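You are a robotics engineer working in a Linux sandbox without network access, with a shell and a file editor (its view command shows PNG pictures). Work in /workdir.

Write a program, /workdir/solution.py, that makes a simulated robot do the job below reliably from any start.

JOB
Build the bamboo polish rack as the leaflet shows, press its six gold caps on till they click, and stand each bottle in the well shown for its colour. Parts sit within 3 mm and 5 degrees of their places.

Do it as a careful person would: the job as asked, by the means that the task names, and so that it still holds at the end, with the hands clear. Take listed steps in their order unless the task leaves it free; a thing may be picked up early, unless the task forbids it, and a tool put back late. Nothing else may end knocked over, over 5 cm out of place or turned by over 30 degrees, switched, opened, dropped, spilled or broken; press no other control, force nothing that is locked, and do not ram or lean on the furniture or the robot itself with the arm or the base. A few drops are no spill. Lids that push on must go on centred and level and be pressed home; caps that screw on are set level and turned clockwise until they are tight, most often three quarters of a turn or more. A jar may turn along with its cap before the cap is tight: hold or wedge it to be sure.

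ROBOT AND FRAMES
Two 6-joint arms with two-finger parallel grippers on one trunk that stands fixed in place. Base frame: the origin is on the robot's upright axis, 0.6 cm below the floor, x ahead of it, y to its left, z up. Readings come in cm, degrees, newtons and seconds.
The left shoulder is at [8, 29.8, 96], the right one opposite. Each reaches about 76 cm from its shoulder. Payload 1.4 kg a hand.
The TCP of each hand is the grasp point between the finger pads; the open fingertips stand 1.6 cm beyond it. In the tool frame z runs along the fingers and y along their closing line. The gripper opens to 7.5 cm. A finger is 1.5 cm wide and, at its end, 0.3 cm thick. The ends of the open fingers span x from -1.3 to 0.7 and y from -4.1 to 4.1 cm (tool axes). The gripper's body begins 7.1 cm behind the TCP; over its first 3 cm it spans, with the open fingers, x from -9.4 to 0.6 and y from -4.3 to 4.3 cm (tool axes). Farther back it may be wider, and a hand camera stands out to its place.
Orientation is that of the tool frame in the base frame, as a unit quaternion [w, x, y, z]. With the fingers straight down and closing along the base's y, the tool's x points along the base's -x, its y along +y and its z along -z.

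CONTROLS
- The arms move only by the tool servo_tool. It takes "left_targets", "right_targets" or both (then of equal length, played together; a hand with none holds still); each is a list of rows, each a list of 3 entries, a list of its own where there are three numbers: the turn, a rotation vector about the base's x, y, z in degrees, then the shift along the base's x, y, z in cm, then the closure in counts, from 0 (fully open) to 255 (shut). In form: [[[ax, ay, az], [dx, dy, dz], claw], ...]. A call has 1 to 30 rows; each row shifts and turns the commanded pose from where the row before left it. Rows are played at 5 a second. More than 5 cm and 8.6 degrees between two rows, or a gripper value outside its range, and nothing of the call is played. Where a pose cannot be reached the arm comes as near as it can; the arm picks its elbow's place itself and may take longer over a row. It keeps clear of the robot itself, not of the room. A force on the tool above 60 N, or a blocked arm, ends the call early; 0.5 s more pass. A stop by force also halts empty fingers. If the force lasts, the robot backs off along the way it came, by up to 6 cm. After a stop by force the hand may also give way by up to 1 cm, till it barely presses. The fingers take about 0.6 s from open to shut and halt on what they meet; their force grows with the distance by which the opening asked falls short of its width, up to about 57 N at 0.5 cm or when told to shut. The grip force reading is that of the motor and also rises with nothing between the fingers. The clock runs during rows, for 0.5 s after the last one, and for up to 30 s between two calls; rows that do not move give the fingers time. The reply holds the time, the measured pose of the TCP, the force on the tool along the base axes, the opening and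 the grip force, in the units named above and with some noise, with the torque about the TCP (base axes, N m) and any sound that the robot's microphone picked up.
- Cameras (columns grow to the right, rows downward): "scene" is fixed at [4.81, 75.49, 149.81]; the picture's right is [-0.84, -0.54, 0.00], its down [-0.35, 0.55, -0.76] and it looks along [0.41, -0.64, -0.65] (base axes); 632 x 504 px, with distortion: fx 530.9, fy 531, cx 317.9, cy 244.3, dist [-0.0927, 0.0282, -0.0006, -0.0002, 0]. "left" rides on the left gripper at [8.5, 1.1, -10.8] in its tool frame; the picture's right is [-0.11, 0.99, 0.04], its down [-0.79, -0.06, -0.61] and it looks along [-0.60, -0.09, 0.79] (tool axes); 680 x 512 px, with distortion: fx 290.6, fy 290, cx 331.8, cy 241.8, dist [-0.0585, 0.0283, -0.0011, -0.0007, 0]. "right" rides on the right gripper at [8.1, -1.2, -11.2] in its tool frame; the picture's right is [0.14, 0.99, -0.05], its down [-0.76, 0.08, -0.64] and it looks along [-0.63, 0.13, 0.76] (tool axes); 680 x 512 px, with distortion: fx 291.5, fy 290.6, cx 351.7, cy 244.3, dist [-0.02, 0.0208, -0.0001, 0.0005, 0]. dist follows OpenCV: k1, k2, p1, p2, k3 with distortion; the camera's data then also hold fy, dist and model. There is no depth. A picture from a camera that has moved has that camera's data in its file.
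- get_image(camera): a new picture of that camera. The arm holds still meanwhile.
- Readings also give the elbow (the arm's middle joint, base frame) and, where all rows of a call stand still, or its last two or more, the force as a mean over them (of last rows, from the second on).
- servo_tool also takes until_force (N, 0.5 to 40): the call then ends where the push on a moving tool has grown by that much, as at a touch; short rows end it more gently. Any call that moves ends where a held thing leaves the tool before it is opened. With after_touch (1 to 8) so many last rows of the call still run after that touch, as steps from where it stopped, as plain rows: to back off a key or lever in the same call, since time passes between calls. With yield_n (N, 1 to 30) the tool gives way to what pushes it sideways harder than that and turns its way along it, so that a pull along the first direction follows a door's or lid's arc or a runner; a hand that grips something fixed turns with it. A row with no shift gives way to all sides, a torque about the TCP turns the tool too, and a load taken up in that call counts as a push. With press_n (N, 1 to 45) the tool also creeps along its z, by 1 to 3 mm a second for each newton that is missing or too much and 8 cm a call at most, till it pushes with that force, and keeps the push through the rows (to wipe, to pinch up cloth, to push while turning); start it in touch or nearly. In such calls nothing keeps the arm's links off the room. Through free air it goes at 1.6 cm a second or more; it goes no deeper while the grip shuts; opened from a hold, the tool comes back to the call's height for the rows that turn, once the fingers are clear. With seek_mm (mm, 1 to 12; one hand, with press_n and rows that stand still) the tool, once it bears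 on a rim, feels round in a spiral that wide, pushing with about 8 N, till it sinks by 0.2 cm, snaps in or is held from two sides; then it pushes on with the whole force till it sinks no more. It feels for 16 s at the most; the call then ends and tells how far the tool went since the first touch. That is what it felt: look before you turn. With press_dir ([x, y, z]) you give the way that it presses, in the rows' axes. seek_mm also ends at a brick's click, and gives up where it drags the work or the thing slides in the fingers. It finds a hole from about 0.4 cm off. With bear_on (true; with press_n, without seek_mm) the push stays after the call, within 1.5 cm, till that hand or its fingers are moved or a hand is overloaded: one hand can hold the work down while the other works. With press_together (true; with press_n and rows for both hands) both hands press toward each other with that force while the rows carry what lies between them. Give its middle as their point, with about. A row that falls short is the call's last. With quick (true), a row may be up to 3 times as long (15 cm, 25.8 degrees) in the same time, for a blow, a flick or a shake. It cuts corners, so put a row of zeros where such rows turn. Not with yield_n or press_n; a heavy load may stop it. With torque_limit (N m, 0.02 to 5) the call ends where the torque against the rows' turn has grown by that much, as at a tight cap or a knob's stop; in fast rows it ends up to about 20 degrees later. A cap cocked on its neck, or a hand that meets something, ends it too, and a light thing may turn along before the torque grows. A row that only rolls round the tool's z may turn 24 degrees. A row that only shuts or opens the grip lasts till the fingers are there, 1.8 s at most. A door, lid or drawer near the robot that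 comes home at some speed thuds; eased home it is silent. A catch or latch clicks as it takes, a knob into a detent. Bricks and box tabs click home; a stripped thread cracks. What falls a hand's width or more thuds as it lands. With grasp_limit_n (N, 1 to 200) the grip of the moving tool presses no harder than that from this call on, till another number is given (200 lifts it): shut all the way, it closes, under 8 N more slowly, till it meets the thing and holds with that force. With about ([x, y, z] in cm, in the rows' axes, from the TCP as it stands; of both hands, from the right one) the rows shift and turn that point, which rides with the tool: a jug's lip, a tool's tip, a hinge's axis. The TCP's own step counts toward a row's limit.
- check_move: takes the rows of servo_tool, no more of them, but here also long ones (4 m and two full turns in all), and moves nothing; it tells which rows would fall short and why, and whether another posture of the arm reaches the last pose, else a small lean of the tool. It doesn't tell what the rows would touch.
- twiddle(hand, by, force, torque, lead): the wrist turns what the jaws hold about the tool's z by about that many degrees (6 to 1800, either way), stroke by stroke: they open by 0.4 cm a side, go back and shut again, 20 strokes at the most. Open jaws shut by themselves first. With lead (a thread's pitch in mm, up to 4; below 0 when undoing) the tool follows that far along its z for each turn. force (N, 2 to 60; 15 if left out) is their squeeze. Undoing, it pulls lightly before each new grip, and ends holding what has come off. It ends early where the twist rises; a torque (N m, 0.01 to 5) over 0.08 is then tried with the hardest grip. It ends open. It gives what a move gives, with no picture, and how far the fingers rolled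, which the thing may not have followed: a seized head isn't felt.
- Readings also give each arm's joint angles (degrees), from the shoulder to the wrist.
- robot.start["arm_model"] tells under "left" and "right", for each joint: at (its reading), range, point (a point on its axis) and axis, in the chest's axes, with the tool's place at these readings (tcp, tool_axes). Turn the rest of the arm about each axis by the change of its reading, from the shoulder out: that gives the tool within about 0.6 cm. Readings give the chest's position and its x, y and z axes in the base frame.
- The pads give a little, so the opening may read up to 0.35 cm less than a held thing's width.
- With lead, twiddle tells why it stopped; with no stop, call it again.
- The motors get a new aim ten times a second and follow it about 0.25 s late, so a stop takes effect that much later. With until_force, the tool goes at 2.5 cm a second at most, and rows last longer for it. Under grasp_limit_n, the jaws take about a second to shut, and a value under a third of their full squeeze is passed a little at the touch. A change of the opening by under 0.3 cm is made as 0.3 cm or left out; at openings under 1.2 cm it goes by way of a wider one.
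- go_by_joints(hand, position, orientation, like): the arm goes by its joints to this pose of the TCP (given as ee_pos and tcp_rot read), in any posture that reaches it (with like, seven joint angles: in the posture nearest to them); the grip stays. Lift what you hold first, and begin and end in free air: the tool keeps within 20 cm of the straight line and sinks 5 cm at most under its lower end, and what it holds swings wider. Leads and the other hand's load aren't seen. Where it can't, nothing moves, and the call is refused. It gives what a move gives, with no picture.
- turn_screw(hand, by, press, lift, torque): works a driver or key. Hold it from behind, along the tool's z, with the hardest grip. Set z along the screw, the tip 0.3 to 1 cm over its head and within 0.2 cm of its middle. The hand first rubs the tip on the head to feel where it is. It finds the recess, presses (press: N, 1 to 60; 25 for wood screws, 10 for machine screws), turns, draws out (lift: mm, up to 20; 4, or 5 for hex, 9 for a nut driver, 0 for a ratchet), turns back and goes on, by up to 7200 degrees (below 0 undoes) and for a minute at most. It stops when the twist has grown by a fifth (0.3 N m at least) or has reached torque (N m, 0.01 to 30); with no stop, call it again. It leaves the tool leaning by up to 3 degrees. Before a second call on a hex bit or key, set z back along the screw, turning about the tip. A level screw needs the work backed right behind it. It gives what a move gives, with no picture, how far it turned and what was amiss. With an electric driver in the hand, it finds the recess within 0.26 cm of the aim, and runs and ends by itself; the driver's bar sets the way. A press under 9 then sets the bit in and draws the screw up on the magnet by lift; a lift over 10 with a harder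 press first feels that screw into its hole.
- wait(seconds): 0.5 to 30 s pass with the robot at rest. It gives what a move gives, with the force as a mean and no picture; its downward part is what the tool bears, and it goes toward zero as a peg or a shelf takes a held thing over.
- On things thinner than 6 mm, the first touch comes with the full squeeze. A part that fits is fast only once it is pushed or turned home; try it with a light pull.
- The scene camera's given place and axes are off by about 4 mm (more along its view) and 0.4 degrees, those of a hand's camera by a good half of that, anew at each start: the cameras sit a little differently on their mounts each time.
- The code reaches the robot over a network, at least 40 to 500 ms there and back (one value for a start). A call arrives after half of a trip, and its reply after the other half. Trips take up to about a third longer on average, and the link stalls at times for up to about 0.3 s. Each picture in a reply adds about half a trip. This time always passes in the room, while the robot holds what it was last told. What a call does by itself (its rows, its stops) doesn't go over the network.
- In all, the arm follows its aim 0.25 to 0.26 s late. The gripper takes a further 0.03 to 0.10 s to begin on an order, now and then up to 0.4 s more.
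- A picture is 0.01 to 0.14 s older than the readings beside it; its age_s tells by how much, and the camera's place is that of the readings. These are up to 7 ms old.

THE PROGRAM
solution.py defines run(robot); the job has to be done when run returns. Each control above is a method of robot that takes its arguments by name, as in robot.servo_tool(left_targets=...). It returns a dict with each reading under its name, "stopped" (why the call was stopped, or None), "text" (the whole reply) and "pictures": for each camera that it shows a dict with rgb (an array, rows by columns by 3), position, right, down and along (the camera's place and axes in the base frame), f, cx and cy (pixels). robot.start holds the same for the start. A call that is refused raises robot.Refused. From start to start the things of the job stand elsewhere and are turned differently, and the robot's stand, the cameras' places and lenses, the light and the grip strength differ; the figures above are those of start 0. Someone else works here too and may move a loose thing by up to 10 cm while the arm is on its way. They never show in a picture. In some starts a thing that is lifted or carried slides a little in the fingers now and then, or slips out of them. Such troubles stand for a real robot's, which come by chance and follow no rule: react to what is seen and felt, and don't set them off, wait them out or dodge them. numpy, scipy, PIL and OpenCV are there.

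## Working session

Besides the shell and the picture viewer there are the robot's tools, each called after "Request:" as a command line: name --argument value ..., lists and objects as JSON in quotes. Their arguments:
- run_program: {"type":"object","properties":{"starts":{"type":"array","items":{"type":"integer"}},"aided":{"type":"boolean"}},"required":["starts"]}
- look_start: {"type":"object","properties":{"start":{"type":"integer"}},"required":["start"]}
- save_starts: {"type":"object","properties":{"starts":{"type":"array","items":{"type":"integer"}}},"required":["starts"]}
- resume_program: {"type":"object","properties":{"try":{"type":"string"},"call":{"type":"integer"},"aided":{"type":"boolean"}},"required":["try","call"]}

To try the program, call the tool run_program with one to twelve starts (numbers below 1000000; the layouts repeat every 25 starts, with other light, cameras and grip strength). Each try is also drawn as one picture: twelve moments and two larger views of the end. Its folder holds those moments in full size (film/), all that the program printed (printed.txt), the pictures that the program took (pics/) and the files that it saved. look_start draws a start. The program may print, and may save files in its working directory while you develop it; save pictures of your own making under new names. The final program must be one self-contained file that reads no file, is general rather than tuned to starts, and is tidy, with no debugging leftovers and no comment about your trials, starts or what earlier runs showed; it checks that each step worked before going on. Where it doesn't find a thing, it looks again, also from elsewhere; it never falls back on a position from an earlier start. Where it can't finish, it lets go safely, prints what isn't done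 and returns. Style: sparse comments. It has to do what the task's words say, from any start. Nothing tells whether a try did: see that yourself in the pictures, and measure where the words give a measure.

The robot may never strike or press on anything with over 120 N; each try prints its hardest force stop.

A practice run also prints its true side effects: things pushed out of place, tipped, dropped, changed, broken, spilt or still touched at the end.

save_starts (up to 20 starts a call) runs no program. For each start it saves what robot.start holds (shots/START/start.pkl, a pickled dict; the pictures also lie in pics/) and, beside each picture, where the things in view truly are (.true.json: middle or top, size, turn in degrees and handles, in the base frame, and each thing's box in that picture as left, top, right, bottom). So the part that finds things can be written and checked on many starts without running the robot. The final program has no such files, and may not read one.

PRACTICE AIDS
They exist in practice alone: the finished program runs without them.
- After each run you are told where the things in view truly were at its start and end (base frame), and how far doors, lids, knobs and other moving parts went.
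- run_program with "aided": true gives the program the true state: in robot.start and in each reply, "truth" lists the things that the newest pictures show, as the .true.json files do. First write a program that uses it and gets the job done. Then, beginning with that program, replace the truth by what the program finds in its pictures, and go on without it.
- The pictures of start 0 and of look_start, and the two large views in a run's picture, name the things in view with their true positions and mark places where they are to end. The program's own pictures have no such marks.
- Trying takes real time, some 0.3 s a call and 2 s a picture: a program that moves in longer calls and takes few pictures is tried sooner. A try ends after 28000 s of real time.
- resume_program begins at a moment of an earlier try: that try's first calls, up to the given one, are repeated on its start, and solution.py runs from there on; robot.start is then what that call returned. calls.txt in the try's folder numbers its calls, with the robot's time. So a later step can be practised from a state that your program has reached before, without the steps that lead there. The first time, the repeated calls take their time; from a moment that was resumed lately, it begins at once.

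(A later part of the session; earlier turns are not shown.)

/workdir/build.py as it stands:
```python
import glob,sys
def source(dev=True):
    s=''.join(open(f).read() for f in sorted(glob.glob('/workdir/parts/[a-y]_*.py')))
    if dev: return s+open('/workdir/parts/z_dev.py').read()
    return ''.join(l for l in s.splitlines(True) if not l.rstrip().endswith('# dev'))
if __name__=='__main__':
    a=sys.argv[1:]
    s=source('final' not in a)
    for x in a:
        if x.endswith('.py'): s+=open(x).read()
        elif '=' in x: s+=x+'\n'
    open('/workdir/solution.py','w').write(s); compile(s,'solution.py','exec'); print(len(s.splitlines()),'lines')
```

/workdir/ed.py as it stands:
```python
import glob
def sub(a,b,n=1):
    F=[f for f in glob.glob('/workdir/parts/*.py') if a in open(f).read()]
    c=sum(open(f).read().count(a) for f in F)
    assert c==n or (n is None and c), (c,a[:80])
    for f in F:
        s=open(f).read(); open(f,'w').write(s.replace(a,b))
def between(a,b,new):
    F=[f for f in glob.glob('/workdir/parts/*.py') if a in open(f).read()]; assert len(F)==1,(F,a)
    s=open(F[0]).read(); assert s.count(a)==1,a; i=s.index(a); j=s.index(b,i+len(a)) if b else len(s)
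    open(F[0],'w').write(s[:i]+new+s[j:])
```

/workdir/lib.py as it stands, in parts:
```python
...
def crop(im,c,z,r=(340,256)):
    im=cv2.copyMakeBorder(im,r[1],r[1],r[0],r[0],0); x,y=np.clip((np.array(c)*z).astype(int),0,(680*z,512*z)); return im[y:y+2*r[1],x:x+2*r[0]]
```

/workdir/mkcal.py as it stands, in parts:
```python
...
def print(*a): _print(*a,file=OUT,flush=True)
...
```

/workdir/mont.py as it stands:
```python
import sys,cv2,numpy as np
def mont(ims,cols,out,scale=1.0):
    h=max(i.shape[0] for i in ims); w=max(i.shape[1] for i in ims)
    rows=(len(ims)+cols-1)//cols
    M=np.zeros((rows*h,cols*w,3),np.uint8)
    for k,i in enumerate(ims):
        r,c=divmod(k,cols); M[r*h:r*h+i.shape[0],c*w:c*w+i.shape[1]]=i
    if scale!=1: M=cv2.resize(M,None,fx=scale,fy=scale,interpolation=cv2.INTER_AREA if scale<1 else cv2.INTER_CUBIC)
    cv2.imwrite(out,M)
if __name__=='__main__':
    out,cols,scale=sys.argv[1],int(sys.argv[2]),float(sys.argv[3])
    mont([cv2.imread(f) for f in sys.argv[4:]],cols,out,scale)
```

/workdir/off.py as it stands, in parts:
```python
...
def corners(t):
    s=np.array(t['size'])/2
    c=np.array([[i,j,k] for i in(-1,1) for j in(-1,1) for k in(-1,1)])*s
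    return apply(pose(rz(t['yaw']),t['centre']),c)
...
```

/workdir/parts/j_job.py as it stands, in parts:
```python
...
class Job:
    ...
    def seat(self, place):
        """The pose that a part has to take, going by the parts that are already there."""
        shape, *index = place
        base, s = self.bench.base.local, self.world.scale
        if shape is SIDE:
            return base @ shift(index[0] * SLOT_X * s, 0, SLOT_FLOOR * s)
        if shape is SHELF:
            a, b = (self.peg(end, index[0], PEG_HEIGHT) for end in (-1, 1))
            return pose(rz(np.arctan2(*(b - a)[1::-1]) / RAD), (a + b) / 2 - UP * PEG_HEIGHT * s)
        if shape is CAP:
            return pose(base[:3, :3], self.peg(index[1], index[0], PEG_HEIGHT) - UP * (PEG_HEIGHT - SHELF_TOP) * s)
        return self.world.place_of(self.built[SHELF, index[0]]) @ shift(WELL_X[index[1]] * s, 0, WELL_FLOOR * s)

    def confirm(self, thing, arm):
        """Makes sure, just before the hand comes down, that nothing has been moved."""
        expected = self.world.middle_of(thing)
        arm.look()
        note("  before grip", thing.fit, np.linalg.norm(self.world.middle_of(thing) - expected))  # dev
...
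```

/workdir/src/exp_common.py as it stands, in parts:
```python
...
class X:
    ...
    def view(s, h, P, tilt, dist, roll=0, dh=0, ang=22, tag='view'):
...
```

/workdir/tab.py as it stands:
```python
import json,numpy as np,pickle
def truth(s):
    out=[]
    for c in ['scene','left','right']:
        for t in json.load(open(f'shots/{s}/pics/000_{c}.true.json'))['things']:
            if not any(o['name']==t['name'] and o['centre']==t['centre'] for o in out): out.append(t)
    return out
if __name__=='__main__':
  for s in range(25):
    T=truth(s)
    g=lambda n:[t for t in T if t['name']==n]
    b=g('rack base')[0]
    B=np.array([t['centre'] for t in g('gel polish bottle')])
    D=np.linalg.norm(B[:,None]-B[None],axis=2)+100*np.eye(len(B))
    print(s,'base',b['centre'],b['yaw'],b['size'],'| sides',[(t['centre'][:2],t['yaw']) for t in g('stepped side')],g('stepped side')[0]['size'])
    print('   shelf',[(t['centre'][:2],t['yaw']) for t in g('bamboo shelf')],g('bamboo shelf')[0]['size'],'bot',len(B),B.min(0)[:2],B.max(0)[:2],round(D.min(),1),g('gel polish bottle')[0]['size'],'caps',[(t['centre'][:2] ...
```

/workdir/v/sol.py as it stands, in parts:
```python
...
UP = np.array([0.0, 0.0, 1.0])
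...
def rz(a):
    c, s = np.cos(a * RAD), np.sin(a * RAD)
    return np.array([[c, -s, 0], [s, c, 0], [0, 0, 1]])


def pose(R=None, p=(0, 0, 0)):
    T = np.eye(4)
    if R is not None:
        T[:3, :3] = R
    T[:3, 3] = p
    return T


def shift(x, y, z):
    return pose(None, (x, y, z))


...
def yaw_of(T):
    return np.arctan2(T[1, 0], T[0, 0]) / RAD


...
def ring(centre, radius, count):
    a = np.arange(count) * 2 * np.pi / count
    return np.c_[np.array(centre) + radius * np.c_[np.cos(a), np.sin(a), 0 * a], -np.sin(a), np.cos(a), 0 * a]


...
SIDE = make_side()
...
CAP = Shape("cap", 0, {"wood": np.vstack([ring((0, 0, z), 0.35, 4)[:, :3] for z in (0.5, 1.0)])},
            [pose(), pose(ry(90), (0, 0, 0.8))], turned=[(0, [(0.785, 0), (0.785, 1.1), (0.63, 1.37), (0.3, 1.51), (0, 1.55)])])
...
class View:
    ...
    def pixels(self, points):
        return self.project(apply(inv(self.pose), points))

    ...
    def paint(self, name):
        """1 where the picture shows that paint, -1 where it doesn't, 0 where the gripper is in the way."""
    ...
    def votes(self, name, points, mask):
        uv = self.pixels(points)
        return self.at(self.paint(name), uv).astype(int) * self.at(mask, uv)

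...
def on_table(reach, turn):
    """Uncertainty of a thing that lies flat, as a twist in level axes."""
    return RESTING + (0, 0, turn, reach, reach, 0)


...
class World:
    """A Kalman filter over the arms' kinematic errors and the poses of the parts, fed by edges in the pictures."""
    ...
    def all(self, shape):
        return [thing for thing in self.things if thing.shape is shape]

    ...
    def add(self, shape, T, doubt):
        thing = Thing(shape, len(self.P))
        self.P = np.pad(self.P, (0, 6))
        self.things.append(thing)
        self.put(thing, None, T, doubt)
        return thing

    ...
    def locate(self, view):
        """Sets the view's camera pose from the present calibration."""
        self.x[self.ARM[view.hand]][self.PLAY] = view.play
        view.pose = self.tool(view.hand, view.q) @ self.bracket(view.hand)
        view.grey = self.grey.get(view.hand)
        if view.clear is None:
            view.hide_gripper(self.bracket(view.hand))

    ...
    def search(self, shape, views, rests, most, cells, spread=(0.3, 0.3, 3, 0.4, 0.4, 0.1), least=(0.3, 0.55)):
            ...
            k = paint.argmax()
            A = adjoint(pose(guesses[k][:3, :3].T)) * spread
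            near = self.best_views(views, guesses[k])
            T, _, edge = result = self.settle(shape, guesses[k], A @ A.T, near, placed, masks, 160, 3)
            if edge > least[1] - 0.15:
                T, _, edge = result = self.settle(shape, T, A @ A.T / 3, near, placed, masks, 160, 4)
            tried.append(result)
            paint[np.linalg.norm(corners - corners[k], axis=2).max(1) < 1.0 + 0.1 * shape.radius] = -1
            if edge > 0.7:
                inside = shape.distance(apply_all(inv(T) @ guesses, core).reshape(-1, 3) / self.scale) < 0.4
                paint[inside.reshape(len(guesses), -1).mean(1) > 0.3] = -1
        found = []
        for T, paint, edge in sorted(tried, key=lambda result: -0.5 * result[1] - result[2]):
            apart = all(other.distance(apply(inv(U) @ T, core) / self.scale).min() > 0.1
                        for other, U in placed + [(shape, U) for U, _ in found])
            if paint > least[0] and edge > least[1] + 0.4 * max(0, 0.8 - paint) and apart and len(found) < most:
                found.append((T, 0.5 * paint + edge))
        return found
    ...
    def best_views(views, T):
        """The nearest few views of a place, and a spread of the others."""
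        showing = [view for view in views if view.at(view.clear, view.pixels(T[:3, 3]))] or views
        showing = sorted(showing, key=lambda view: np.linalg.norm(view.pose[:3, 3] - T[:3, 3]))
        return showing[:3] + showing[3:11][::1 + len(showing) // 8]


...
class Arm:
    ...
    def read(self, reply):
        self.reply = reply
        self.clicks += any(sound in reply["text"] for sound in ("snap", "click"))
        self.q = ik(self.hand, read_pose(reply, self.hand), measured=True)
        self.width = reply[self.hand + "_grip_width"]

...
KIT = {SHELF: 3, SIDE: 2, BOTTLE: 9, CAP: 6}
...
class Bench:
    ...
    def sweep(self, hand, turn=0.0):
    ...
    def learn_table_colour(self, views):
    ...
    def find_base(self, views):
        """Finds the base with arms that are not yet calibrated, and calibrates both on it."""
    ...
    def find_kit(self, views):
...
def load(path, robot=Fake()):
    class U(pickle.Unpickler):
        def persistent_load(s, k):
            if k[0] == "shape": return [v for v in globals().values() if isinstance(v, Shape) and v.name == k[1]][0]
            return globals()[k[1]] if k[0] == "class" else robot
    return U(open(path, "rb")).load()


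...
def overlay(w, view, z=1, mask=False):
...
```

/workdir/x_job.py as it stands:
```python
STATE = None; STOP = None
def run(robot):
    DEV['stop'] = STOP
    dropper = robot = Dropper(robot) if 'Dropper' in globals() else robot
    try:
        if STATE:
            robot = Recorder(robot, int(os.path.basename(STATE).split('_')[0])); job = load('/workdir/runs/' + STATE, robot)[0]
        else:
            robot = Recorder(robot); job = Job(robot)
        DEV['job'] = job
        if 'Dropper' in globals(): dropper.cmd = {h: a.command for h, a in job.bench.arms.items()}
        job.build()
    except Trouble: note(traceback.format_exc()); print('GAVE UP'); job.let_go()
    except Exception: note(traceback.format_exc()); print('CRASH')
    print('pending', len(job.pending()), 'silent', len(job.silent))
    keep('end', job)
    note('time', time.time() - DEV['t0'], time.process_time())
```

```bash
cd /workdir && cat > t60.py <<'E'
from lib import *
b,views=load('runs/051_start116/state/038_sweep.pkl'); w=b.world
sol.note=lambda *a: print(*a) if a[0]=='found' and a[1] in('side',) else None
b.learn_table_colour(views); b.find_base(views)
orig=World.settle
def spy(self,shape,*a,**k):
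    r=orig(self,shape,*a,**k)
    if shape is SIDE and len(a)>4 and len(a[2])>1: print(r[0][:3,3],round(yaw_of(r[0])),round(r[1],2),round(r[2],2))
    return r
World.settle=spy
print(b.find_kit(views),w.scale)
World.settle=orig
for p in ((53.04,23.15),(58.01,23.49)): w.add(SIDE,pose(rz(-176),(*p,.55)),on_table(.3,2))
near=w.best_views(views,shift(55,23,0)); ims=[]
for v in near:
    w.locate(v); c=v.pixels(np.array([55.5,23,4])); ims.append(crop(overlay(w,v,2),c,2,(150,150)))
print([views.index(v) for v in near])
cv2.imwrite('v/m.png',np.hstack(ims[:6]))
E
python3 t60.py
```

```text
[ 84.68 -55.09   0.48] 36 0.98 0.0
[ 84.8  -54.51   0.46] 48 0.98 0.0
[ 86.65 -56.09   0.48] 48 0.98 0.0
[ 86.75 -57.66   0.51] 37 0.98 0.0
[ 84.27 -54.45   0.46] -131 0.98 0.01
[ 86.99 -58.87   0.48] 48 0.98 0.0
[ 85.26 -57.78   0.47] 42 0.98 0.0
[ 81.38 -57.44   0.47] -6 0.98 0.0
[ 82.92 -56.93   0.45] 18 0.98 0.02
[ 83.91 -56.17   0.47] -138 0.98 0.01
[ 86.8  -59.38   0.52] 30 0.98 0.01
[ 84.72 -56.79   0.47] -150 0.98 0.0
[ 84.08 -59.39   0.55] -102 0.98 0.01
[ 86.15 -60.77   0.48] 78 0.97 0.01
[ 84.35 -60.61   0.6 ] -110 0.98 0.02
[ 86.96 -60.77   0.54] 39 0.97 0.08
[ 82.5  -52.85   0.47] -138 0.98 0.0
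[ 82.51 -54.12   0.48] -126 0.98 0.0
[ 85.57 -58.2    0.49] 18 0.98 0.01
[ 84.69 -55.27   0.46] 60 0.98 0.01
[ 83.27 -58.1    0.51] -4 0.95 0.03
[ 86.52 -57.58   0.52] 54 0.98 0.0
[ 82.8  -57.68   0.47] 8 0.97 0.01
[ 83.69 -55.21   0.48] -155 0.98 0.0
False 0.9504910138325876
[5, 4, 6, 8, 1, 0, 2]
```

View /workdir/v/m.png

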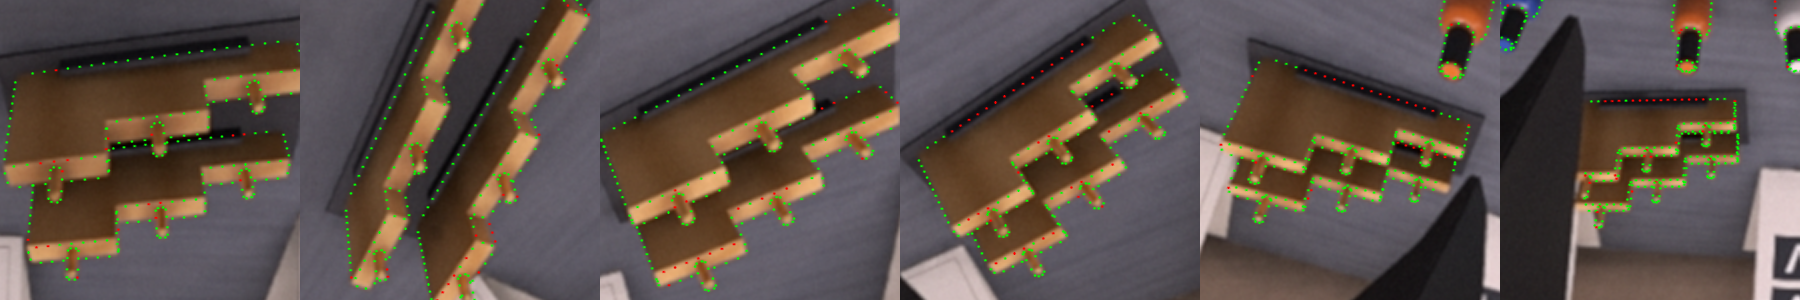

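```bash
cd /workdir && cat > e1.py <<'E'
from ed import *
sub('''            if shape is CAP:
                around = spots[:, None] + ring((0, 0, 0), 2.3, 8)[:, :3]
                spots = spots[(sum(view.votes("wood", around, mask) for view, mask in zip(views, masks)) > 0).sum(1) < 3]
''','''            if shape is CAP:
                around = spots[:, None] + ring((0, 0, 0), 2.3, 8)[:, :3]
                spots = spots[(sum(view.votes("wood", around, mask) for view, mask in zip(views, masks)) > 0).sum(1) < 3]
            elif shape.period:
                # A wall may have the wood's colour, but then it goes on upward.
                above = [sum(view.votes("wood", spots + UP * z, mask) for view, mask in zip(views, masks)) for z in (6, 9)]
                spots = spots[np.min(above, 0) < 1 * (len(views) == 1)]
''')
E
python3 e1.py; python3 t60.py
```

```text
[58.1 23.3  0.5] -176 0.99 0.74
[58.08 23.34  0.55] -176 0.99 0.76
[53.09 23.    0.55] -176 0.97 0.79
[53.09 23.02  0.58] -176 0.97 0.8
[54.38 23.29  0.5 ] -155 0.87 0.27
[55.57 22.69  0.36] 161 0.88 0.29
[56.48 22.28  0.45] 155 0.84 0.28
[57.71 23.15  0.26] -172 0.99 0.44
[58.09 23.25  0.38] -177 0.99 0.73
[53.3  22.98  0.35] -177 0.98 0.72
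[53.13 23.    0.46] -177 0.98 0.78
[58.44 23.29  0.44] -172 0.93 0.54
[58.22 23.23  0.37] -175 0.99 0.69
[55.23 22.21  0.38] -142 0.91 0.21
[53.47 23.06  0.45] -173 0.97 0.57
[53.23 23.01  0.46] -176 0.98 0.76
[57.35 21.55  0.49] 137 0.79 0.18
[57.98 20.55  0.52] 53 0.78 0.15
[56.56 19.7   0.51] 35 0.82 0.19
[55.25 22.43  0.42] -147 0.81 0.26
[58.12 23.48  0.6 ] -170 0.95 0.5
[58.2  23.39  0.58] -174 0.99 0.7
[53.39 23.09  0.44] -164 0.86 0.41
[52.92 22.95  0.34] -168 0.95 0.46
[54.28 23.32  0.48] -157 0.83 0.3
[55.93 22.    0.25] -138 0.85 0.23
[54.28 23.8   0.57] -143 0.81 0.2
[58.14 20.79  0.4 ] 130 0.76 0.21
[57.85 19.94  0.45] 43 0.85 0.19
[57.97 23.28  0.49] 177 0.94 0.49
[58.2  23.31  0.48] -178 0.99 0.7
[55.65 21.07  0.51] 29 0.69 0.21
[55.98 23.6   0.49] 157 0.88 0.24
found side [53.09 23.02  0.58] -176 1.28
found side [58.08 23.34  0.55] -176 1.25
True 0.9490745370833698
[5, 4, 6, 8, 1, 0, 2]
```

```bash
cd /workdir && cat > e1.py <<'E'
from ed import *
sub('''                above = [sum(view.votes("wood", spots + UP * z, mask) for view, mask in zip(views, masks)) for z in (6, 9)]
                spots = spots[np.min(above, 0) < 1 * (len(views) == 1)]
''','''                above = np.array([view.votes("wood", spots + UP * z, mask) for view, mask in zip(views, masks) for z in (6, 8, 10)])
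                spots = spots[above.sum(0) < 0.7 * np.abs(above).sum(0) + 1.5]
''')
E
python3 e1.py; python3 t60.py | tail -8; cat > t45.py <<'E'
from lib import *
import re
sol.note=lambda *a:None
F=[sorted(glob.glob(r+'/state/*sweep.pkl')) for r in sorted(glob.glob('runs/04[3-9]*')+glob.glob('runs/05*'))]
F=[f[0] for f in F if f]
for f in F[int(sys.argv[1])::int(sys.argv[2])]:
    run=f.split('/state')[0]; t=time.time()
    b,views=load(f); b.learn_table_colour(views); ok=b.find_base(views) and b.find_kit(views)
    old=np.array([[float(x) for x in m.split()] for m in re.findall(r' found \w+ \[([^\]]*)\]',open(run+'/out.txt').read())])
    new=np.array([t.local[:3,3] for t in b.world.things[1:]])
    print(run,ok,[len(b.world.all(s)) for s in KIT],np.linalg.norm((new[:,None]-old)[...,:2],axis=2).min(1).max().round(2) if len(old) and len(new) else '',round(time.time()-t),flush=True)
E
nproc; (python3 t45.py 0 2 > v/r0.txt 2>&1 & python3 t45.py 1 2 > v/r1.txt 2>&1; wait); cat v/r0.txt v/r1.txt | awk '{print}' | sort | sed 's/runs\///; s/\[3, 2, 9, 6\]//' | tr '\n' ';'
```

```text
[56.44 22.46  0.44] 156 0.84 0.28
[ 80.2  -60.03   0.49] -161 0.94 0.03
[53.39 23.21  0.28] -177 0.98 0.67
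[53.2  23.17  0.37] -177 0.98 0.76
found side [53.11 23.21  0.59] -176 1.29
found side [58.1  23.51  0.54] -176 1.26
True 0.9492042306782915
[5, 4, 6, 8, 1, 0, 2]
2
043_start0 True  0.15 18;043_start3 True  0.11 18;044_start18 True  0.27 20;044_start19 True  0.42 14;044_start3 True  0.14 22;044_start5 True  0.24 17;046_start30 True  0.25 19;046_start43 True  0.2 17;046_start44 True  0.4 18;046_start6 True  0.16 22;047_start51 True  0.14 16;047_start52 True  0.16 15;047_start54 True  0.16 16;047_start57 True  0.35 16;047_start58 True  0.23 17;047_start59 True  0.15 19;047_start61 True  0.22 16;047_start63 True  0.09 16;047_start64 True  0.16 19;047_start65 True  0.25 18;047_start66 True  5.8 19;047_start67 True  65.69 18;048_start63 True  0.23 17;048_start66 True  11.9 19;048_start67 True  0.14 22;048_start70 True  0.09 19;048_start71 True  0.11 18;048_start72 True  0.35 21;048_start73 True  0.08 16;048_start74 True  0.31 17;049_start63 True  0.15 19;049_start66 True  0.14 18;049_start67 True  0.13 21;049_start70 True  0.12 17;049_start71 True  0.1 17;049_start72 False [3, 1, 9, 6] 0.09 21;049_start73 True  0.1 15;049_start74 True  0.16 14;051_start100 False [3, 1, 9, 6] 0.13 22;051_start103 True  0.09 19;051_start105 True  0.13 18;051_start107 True  0.07 18;051_start112 True  0.14 17;051_start113 True  0.12 18;051_start116 True  0.14 21;051_start118 True  0.14 17;051_start119 True  0.15 11;051_start123 True  0.09 17;
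```

```bash
cd /workdir && grep "found side" runs/051_start100/out.txt runs/049_start72/out.txt; sed -e "s#runs/051_start116/state/038#runs/'+sys.argv[1]+'/state/038#" t60.py | sed '/^for p in/,$d' > t61.py; python3 t61.py 051_start100 | tr '\n' ';'; echo; ls runs/049_start72/state/*sweep*; python3 t61.py 049_start72 | tr '\n' ';'
```

```text
runs/051_start100/out.txt:[38] found side [55.39 33.9   0.5 ] 172 1.26
runs/051_start100/out.txt:[76] found side [60.44 33.2   0.38] 172 1.31
runs/049_start72/out.txt:[38] found side [49.3  38.58  0.54] -169 1.3
runs/049_start72/out.txt:[38] found side [54.07 39.47  0.48] -169 1.21
[55.4  33.92  0.48] 173 0.98 0.76;[55.39 33.9   0.5 ] 172 0.98 0.77;[ 23.7  -36.92   0.55] -1 0.95 0.21;[ 23.67 -35.62   0.45] -1 0.95 0.19;[ 22.1  -30.25   0.47] 0 0.94 0.0;[ 23.73 -33.46   0.41] -1 0.94 0.11;[ 21.   -37.06   0.48] -6 0.94 0.0;[ 23.79 -33.28   0.29] 0 0.94 0.15;[ 19.85 -31.84   0.48] -18 0.93 0.0;[ 20.96 -31.74   0.49] -6 0.94 0.0;[ 22.08 -34.37   0.42] -18 0.94 0.03;[ 23.26 -41.67   0.53] -2 0.94 0.02;[ 23.56 -39.46   0.34] -1 0.93 0.12;[ 21.66 -39.33   0.47] -12 0.92 0.06;[ 22.13 -33.59   0.46] -171 0.91 0.01;[ 20.42 -32.63   0.49] -154 0.91 0.03;[ 22.2  -31.28   0.49] -168 0.91 0.03;[ 19.34 -29.78   0.48] -26 0.93 0.0;[ 21.44 -33.79   0.45] 19 0.9 0.01;[ 21.37 -29.89   0.46] -161 0.9 0.03;[ 22.4  -28.81   0.44] -170 0.94 0.04;[ 22.3  -31.49   0.42] 12 0.94 0.02;[ 20.02 -29.53   0.41] -13 0.93 0.0;[ 21.67 -36.33   0.51] -26 0.91 0.04;[ 20.18 -32.64   0.49] 7 0.9 0.0;found side [55.39 33.9   0.5 ] 172 1.26;False 0.9644959502758219;
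runs/049_start72/state/038_sweep.pkl
[ 19.67 -38.76   0.47] -156 0.96 0.0;[51.01 38.62  0.48] 173 0.92 0.4;[ 20.93 -37.49   0.46] 1 0.94 0.01;[ 20.95 -37.66   0.4 ] -172 0.96 0.0;[ 21.14 -48.73   0.48] -13 0.97 0.0;[ 22.38 -38.7    0.47] -136 0.91 0.0;[51.55 38.16  0.49] -142 0.89 0.39;[ 20.78 -40.61   0.38] 2 0.94 0.01;[ 22.45 -44.86   0.61] -22 0.95 0.0;[ 20.5  -39.46   0.48] -168 0.96 0.01;[ 21.1  -39.18   0.48] -132 0.87 0.0;[ 20.74 -35.01   0.51] 0 0.95 0.0;[ 19.64 -31.7    0.39] -163 0.97 0.0;[ 20.95 -41.19   0.43] -173 0.95 0.01;[ 22.59 -44.26   0.5 ] 162 0.84 0.0;[52.97 37.92  0.41] 155 0.89 0.27;[ 22.84 -45.2    0.42] -33 0.93 0.01;[ 21.75 -45.11   0.42] -54 0.9 0.02;[ 20.93 -40.43   0.43] -10 0.96 0.01;[ 20.74 -37.56   0.47] -164 0.96 0.0;[ 18.89 -36.69   0.53] -17 0.86 0.01;[ 21.56 -38.47   0.46] -123 0.93 0.01;[54.03 39.49  0.49] -169 0.98 0.71;[54.07 39.5   0.47] -169 0.98 0.72;[ 20.57 -43.89   0.41] -172 0.91 0.0;found side [54.07 39.5   0.47] -169 1.21;False 0.9298870661675213;
```

```bash
cd /workdir && cat > e1.py <<'E'
from ed import *
sub('''            if edge > 0.7:
                inside =''','''            if edge < 0.06 and shape.period:
                paint[np.linalg.norm((corners - corners[k]).mean(1), axis=1) < 6] = -1
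            if edge > 0.7:
                inside =''')
E
python3 e1.py; python3 t61.py 051_start100 | tr '\n' ';' | tail -c 400; echo; python3 t61.py 049_start72 | tr '\n' ';' | tail -c 400; echo;  (python3 t45.py 0 2 > v/r0.txt 2>&1 & python3 t45.py 1 2 > v/r1.txt 2>&1; wait); cat v/r0.txt v/r1.txt | awk '$2!="True" || $7>0.5'; cat v/r?.txt | wc -l
```

```text
5.41 43.37  0.55] 21 0.7 0.07;[85.1  40.98  0.58] 18 0.68 0.12;[84.9  40.73  0.43] -26 0.71 0.09;[84.81 43.26  0.6 ] 10 0.65 0.13;[84.81 41.97  0.66] -1 0.62 0.1;[84.23 44.    0.59] -164 0.64 0.1;[84.33 43.74  0.5 ] -144 0.72 0.05;[87.35 56.49  0.56] 123 0.53 0.1;[85.58 38.51  0.49] 1 0.63 0.13;found side [55.39 33.9   0.5 ] 172 1.26;found side [60.36 33.23  0.49] 172 1.18;True 0.9638073498901206;
 0.55] 170 0.95 0.1;[83.6  41.81  0.41] 150 0.74 0.08;[84.97 42.37  0.32] 144 0.63 0.14;[84.18 54.36  0.49] 129 0.67 0.08;[81.06 50.32  0.41] -36 0.64 0.07;[ 86.78 -41.85   0.47] 149 0.95 0.08;[80.28 45.73  0.53] 14 0.62 0.16;[80.97 38.03  0.44] -23 0.71 0.16;[81.68 52.18  0.51] -51 0.67 0.08;found side [49.33 38.6   0.48] -169 1.24;found side [54.07 39.5   0.47] -169 1.21;True 0.9290551679958825;
runs/047_start66 True [3, 2, 9, 6] 5.8 18
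runs/047_start67 True [3, 2, 9, 6] 65.69 16
runs/048_start66 True [3, 2, 9, 6] 11.9 17
48
```

```bash
cd /workdir; python3 build.py x_job.py STOP=11 'STATE="051_start123/state/337_step.pkl"'
```

```text
2552 lines
```

Request:
resume_program --try "051_start123" --call 337

```text
start 123: the program ran to its end; ended at 702 s after 110 calls; force stops 0; side effects: none; picture: runs/052_start123/film.png
truly, at the start (base frame, cm): rack base middle [52.1, 10.3, 75.2], turned -75.0 degrees; stepped side middle [54.8, 38.7, 79.6], turned -143.0 degrees; stepped side middle [58.7, 41.7, 79.6], turned -143.0 degrees; bamboo shelf middle [38.2, -17.9, 75.0], turned -89.0 degrees; gel polish bottle middle [30.4, 33.3, 77.7], turned 59.0 degrees; gel polish bottle middle [43.9, 35.6, 77.7], turned 62.0 degrees; gel polish bottle middle [48.3, 30.8, 77.7], turned 136.0 degrees; bamboo shelf middle [46.9, -19.3, 75.0], turned -83.0 degrees; gel polish bottle middle [29.5, 25.4, 77.7], turned -173.0 degrees; gel polish bottle middle [33.9, 15.7, 77.7], turned -56.0 degrees; gel polish bottle middle [38.4, 48.9, 77.7], turned -27.0 degrees; bamboo shelf middle [54.3, -14.8, 75.0], turned -82.0 degrees; gel polish bottle middle [35.9, 42.2, 77.7], turned 97.0 degrees; gel polish bottle middle [41.6, 53.1, 77.7], turned 173.0 degrees; gel polish bottle middle [36.6, 24.6, 77.7], turned 138.0 degrees; locking cap middle [75.8, -22.0, 75.1], turned 141.0 degrees
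truly, at the end (base frame, cm): rack base middle [41.4, 16.3, 75.2], turned -94.0 degrees; stepped side middle [40.8, 7.3, 79.8], turned -94.0 degrees; stepped side middle [42.0, 25.2, 79.8], turned -94.0 degrees; bamboo shelf middle [36.7, 16.6, 78.3], turned -94.0 degrees; gel polish bottle middle [30.4, 33.3, 77.7], turned 59.0 degrees; gel polish bottle middle [43.9, 35.6, 77.7], turned 62.0 degrees; gel polish bottle middle [48.3, 30.8, 77.7], turned 136.0 degrees; bamboo shelf middle [41.4, 16.3, 80.8], turned -94.0 degrees; gel polish bottle middle [29.5, 25.4, 77.7], turned -173.0 degrees; gel polish bottle middle [36.3, 36.0, 77.7], turned -10.0 degrees; gel polish bottle middle [38.4, 48.9, 77.7], turned -27.0 degrees; bamboo shelf middle [46.2, 16.0, 83.3], turned -94.0 degrees; gel polish bottle middle [35.9, 42.2, 77.7], turned 97.0 degrees; gel polish bottle middle [41.6, 53.1, 77.7], turned 173.0 degrees; gel polish bottle middle [40.2, 40.2, 77.7], turned 165.0 degrees; locking cap middle [36.1, 7.6, 79.8], turned -177.0 degrees
pending 17 silent 0
```

```bash
cd /workdir && cat build.py && cat parts/a_math.py && sed -n 1,60p parts/b_shapes.py
```

```text
import glob,sys
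def source(dev=True):
    s=''.join(open(f).read() for f in sorted(glob.glob('/workdir/parts/[a-y]_*.py')))
    if dev: return s+open('/workdir/parts/z_dev.py').read()
    return ''.join(l for l in s.splitlines(True) if not l.rstrip().endswith('# dev'))
if __name__=='__main__':
    a=sys.argv[1:]
    s=source('final' not in a)
    for x in a:
        if x.endswith('.py'): s+=open(x).read()
        elif '=' in x: s+=x+'\n'
    open('/workdir/solution.py','w').write(s); compile(s,'solution.py','exec'); print(len(s.splitlines()),'lines')
"""Builds the bamboo polish rack, clicks its caps on and fills its wells as the leaflet shows.

Units are cm, degrees and newtons. The world frame is the base frame lowered to the table top.
"""
import collections
import contextlib
import functools
import itertools

import cv2
import numpy as np
from scipy import ndimage
from scipy.optimize import linear_sum_assignment
from scipy.spatial import cKDTree
from scipy.spatial.transform import Rotation


# ---------------------------------------------------------------- geometry

UP = np.array([0.0, 0.0, 1.0])
RAD = np.pi / 180


def rot(v):
    return cv2.Rodrigues(np.asarray(v, float) * RAD)[0]


def rotvec(R):
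    return Rotation.from_matrix(R).as_rotvec() / RAD


def rx(a):
    c, s = np.cos(a * RAD), np.sin(a * RAD)
    return np.array([[1, 0, 0], [0, c, -s], [0, s, c]])


def ry(a):
    c, s = np.cos(a * RAD), np.sin(a * RAD)
    return np.array([[c, 0, s], [0, 1, 0], [-s, 0, c]])


def rz(a):
    c, s = np.cos(a * RAD), np.sin(a * RAD)
    return np.array([[c, -s, 0], [s, c, 0], [0, 0, 1]])


def pose(R=None, p=(0, 0, 0)):
    T = np.eye(4)
    if R is not None:
        T[:3, :3] = R
    T[:3, 3] = p
    return T


def shift(x, y, z):
    return pose(None, (x, y, z))


def about(R, point):
    return pose(R, point - R @ point)


def raised(T, height):
    return shift(0, 0, height) @ T


def inv(T):
    return pose(T[:3, :3].T, -T[:3, :3].T @ T[:3, 3])


def apply(T, points):
    return np.asarray(points, float) @ T[:3, :3].T + T[:3, 3]


def apply_all(poses, points):
    return points @ poses[:, :3, :3].transpose(0, 2, 1) + poses[:, None, :3, 3]


def unit(v):
    v = np.asarray(v, float)
    return v / (np.linalg.norm(v, axis=-1, keepdims=True) + 1e-12)


def wrap(angle, period=360.0):
    return (angle + period / 2) % period - period / 2


def yaw_of(T):
    return np.arctan2(T[1, 0], T[0, 0]) / RAD


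def lean_of(T):
    return np.arccos(np.clip(T[2, 2], -1, 1)) / RAD


def nudge(twist):
    """The pose for a small motion: rotation vector, then shift."""
    return pose(rot(twist[:3]), twist[3:])


def nudges(twists):
    poses = np.tile(np.eye(4), (len(twists), 1, 1))
    poses[:, :3, :3] = Rotation.from_rotvec(twists[:, :3] * RAD).as_matrix()
    poses[:, :3, 3] = twists[:, 3:]
    return poses


def twist_of(T):
    return np.r_[rotvec(T[:3, :3]), T[:3, 3]]


def adjoint(T):
    """Turns a twist in the frame T into the same motion in the frame that T is given in."""
    R, (x, y, z) = T[:3, :3], T[:3, 3]
    A = np.zeros((6, 6))
    A[:3, :3] = A[3:, 3:] = R
    A[3:, :3] = RAD * np.array([[0, -z, y], [z, 0, -x], [-y, x, 0]]) @ R
    return A


def blend(A, B, share):
    return A @ nudge(twist_of(inv(A) @ B) * share)


def distance_to_line(points, a, b):
    along = np.clip((points - a) @ (b - a) / ((b - a) @ (b - a)), 0, 1)
    return np.linalg.norm(points - a - along[:, None] * (b - a), axis=1)


def lattice(*axes):
    return np.stack(np.meshgrid(*axes, indexing="ij"), -1).reshape(-1, len(axes)).astype(float)


# ---------------------------------------------------------------- arm kinematics

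SIGN = {"left": 1.0, "right": -1.0}
UPPER_ARM, FOREARM, WRIST, HAND, HAND_OFFSET, ELBOW_BEND = 26.4, 25.23, 7.39, 16.66, 4.42, 13.76
LOW_LIMIT = np.array([-100, -40, 22, -86, -85, -115.0])
HIGH_LIMIT = np.array([100, 110, 165, 86, 85, 115.0])
BODY_BALLS = np.array([(x, side * y, z, radius) for side in (-1, 1)
                       for x, y, z, radius in [(0.2, 3.8, 0.5, 1.8), (-3, 2.3, -5.9, 5.9), (8.9, 1.2, -11.8, 1.9), (-4.4, 1, -18, 5)]])
WRIST_MOTOR, WRIST_MOTOR_RADIUS = (-7.3, 0, WRIST), 4.5


def mount_of(hand):
    return np.array([6.0, 30.0 * SIGN[hand], 96.0])


def links(hand, q):
    """Frames of upper arm, forearm, wrist, hand and tool; q is azimuth, shoulder, elbow, pitch, yaw, roll."""
    upper = pose(rz(q[0]), mount_of(hand)) @ pose(ry(q[1]), (2.0, 0, 0))
    fore = upper @ pose(ry(q[2] - ELBOW_BEND), (0, 0, UPPER_ARM))
    wrist = fore @ pose(ry(q[3] + ELBOW_BEND), (0, 0, FOREARM))
    palm = wrist @ pose(rx(q[4]) @ rz(q[5]), (0, 0, WRIST))
    return upper, fore, wrist, palm, palm @ shift(HAND_OFFSET, 0, HAND)


def fk(hand, q):
    return links(hand, q)[-1]


def jacobian(hand, q):
    """The twist about the arm's mount that a degree of each joint gives the tool."""
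    upper, fore, wrist, palm, _ = np.array(links(hand, q))[:, :3]
    axes = np.array([UP, upper[:, 1], fore[:, 1], wrist[:, 1], wrist[:, 0], palm[:, 2]])
    points = np.array([mount_of(hand), upper[:, 3], fore[:, 3], wrist[:, 3], palm[:, 3], palm[:, 3]]) - mount_of(hand)
    return np.hstack([axes, np.cross(points, axes) * RAD]).T


def ik(hand, T, measured=False):
    w = apply(T, (-HAND_OFFSET, 0, -HAND)) - mount_of(hand)
    azimuth = np.arctan2(w[1], w[0]) / RAD
    M = rz(-azimuth) @ T[:3, :3]
    pitch = np.arctan2(M[0, 2], M[2, 2]) % (2 * np.pi)
    r, z = np.hypot(w[0], w[1]) - 2.0 - WRIST * np.sin(pitch), w[2] - WRIST * np.cos(pitch)
    cosine = (r * r + z * z - UPPER_ARM ** 2 - FOREARM ** 2) / (2 * UPPER_ARM * FOREARM)
    if abs(cosine) >= 1 and not measured:
        return None
    bend = np.arccos(np.clip(cosine, -1, 0.9999))
    shoulder = (np.arctan2(r, z) - np.arctan2(FOREARM * np.sin(bend), UPPER_ARM + FOREARM * cosine)) / RAD
    elbow = bend / RAD + ELBOW_BEND
    return np.array([azimuth, shoulder, elbow, pitch / RAD - shoulder - elbow,
                     np.arcsin(np.clip(-M[1, 2], -1, 1)) / RAD, np.arctan2(M[1, 0], M[1, 1]) / RAD])


def within_limits(q, margin=0.0):
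    return q is not None and np.minimum(q - LOW_LIMIT, HIGH_LIMIT - q).min() > margin


def body_gap(q):
    """Room between the hand and the robot's trunk, its own arm and the parked one, less the controller's margins."""
    upper, fore, wrist, _, tool = links("left", q)
    points, mount = np.vstack([apply(tool, BODY_BALLS[:, :3]), apply(wrist, WRIST_MOTOR)]), mount_of("left")
    x, y, z = (points - mount).T
    trunk = np.linalg.norm(np.maximum([x - 9.8, np.abs(z + 13.9) - 3.1], 0), axis=0)
    parked = np.linalg.norm(np.maximum([x - 30, 58.5 - np.abs(y), -1 - z], 0), axis=0)
    column = distance_to_line(points, mount - 12 * UP, mount + 0.6 * UP) - 5.6
    own = distance_to_line(points, upper[:3, 3], fore[:3, 3]) - 3
    return (np.min([trunk, parked, column, own], 0) - np.r_[BODY_BALLS[:, 3], WRIST_MOTOR_RADIUS]).min()


def gravity_load(q):
    """Torque of the arm's own weight on the shoulder, elbow, pitch and yaw joints, in kg m."""
    upper, fore, pitch, yaw = np.array([q[1], q[1] + q[2] - ELBOW_BEND, q[1] + q[2] + q[3], q[4]]) * RAD
    wrist = 0.144 * np.sin(pitch)
    elbow = wrist + 0.505 * np.sin(fore)
    return np.array([elbow + 0.845 * np.sin(upper), elbow, wrist, 0.08 * np.sin(yaw) * np.cos(pitch)])


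def tool_rot(heading, tilt, roll=0.0):
    """Fingers down, then tilted so that they point toward the heading."""
    return rz(heading) @ ry(180 - tilt) @ rz(roll)


def read_pose(reply, hand):
    w, x, y, z = reply[hand + "_tcp_rot"]
    return pose(Rotation.from_quat([x, y, z, w]).as_matrix(), reply[hand + "_ee_pos"])


# ---------------------------------------------------------------- the parts, at their nominal size

BASE_TOP, SLOT_FLOOR, SLOT_X = 1.7, 0.7, 9.4
ROW_Y, STEP_TOP, PEG_HEIGHT, PEG_RADIUS = (-5.0, 0.0, 5.0), (2.8, 5.4, 8.0), 1.95, 0.3
SHELF_TOP, WELL_FLOOR, WELL_X = 1.2, 0.4, (-5.0, 0.0, 5.0)
CAP_TOP, BOTTLE_RADIUS = 1.55, 1.45
HOLDER_TOP = 0.5
PAD, FINGERTIPS = 1.0, np.array([0.05, 0, 1.6])


def line(a, b):
    a, b = np.array(a, float), np.array(b, float)
    count = max(2, int(np.linalg.norm(b - a) / 0.7))
    along = (np.arange(count)[:, None] + 0.5) / count * 0.92 + 0.04
    return np.hstack([a + along * (b - a), np.tile(unit(b - a), (count, 1))])


def loop(corners):
    return np.vstack([line(a, b) for a, b in zip(corners, np.roll(corners, 1, 0))])


def prism(corners, depth):
    corners = np.array(corners, float)
    return np.vstack([loop(corners), loop(corners + depth)] + [line(c, c + depth) for c in corners])


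def oblong(half_x, half_y, z=0.0, x=0.0):
    return [(x - half_x, -half_y, z), (x + half_x, -half_y, z), (x + half_x, half_y, z), (x - half_x, half_y, z)]


def ring(centre, radius, count):
    a = np.arange(count) * 2 * np.pi / count
    return np.c_[np.array(centre) + radius * np.c_[np.cos(a), np.sin(a), 0 * a], -np.sin(a), np.cos(a), 0 * a]


class Shape:
    """A kind of part: boxes and turned pieces, its sharp edges, inner points by paint, and the ways it can rest."""

    def __init__(self, name, period, core, rests, boxes=(), turned=(), edges=()):
        self.name, self.period, self.core, self.rests = name, period, core, rests
        self.edges = np.vstack([np.zeros((0, 6)), *edges])
        self.turned = [(np.array([0, y, 0.0]), np.array(profile)) for y, profile in turned]
        solids = [(*low, *high, False) for low, high in boxes]
        for (_, y, _), profile in self.turned:
            r = profile[:, 0].max()
            solids.append((-r, y - r, profile[0, 1], r, y + r, profile[-1, 1], True))
        solids = np.array(solids, float)
        self.centres, self.halves = (solids[:, :3] + solids[:, 3:6]) / 2, (solids[:, 3:6] - solids[:, :3]) / 2
        self.is_round = solids[:, 6] > 0
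        self.hulls = [lattice(*zip(low, high)) for low, high in boxes]
        self.hulls += [np.vstack([ring(foot + UP * z, r, 8)[:, :3] for r, z in profile]) for foot, profile in self.turned]
        self.skin = np.vstack(self.hulls + [self.edges[::2, :3]])
        self.middle = (self.skin.min(0) + self.skin.max(0)) / 2
        self.radius = np.linalg.norm(self.skin - self.middle, axis=1).max()

    def outline(self, eye):
        """Points and tangents on the edges and on the silhouette as seen from the eye."""
        found = [self.edges]
```

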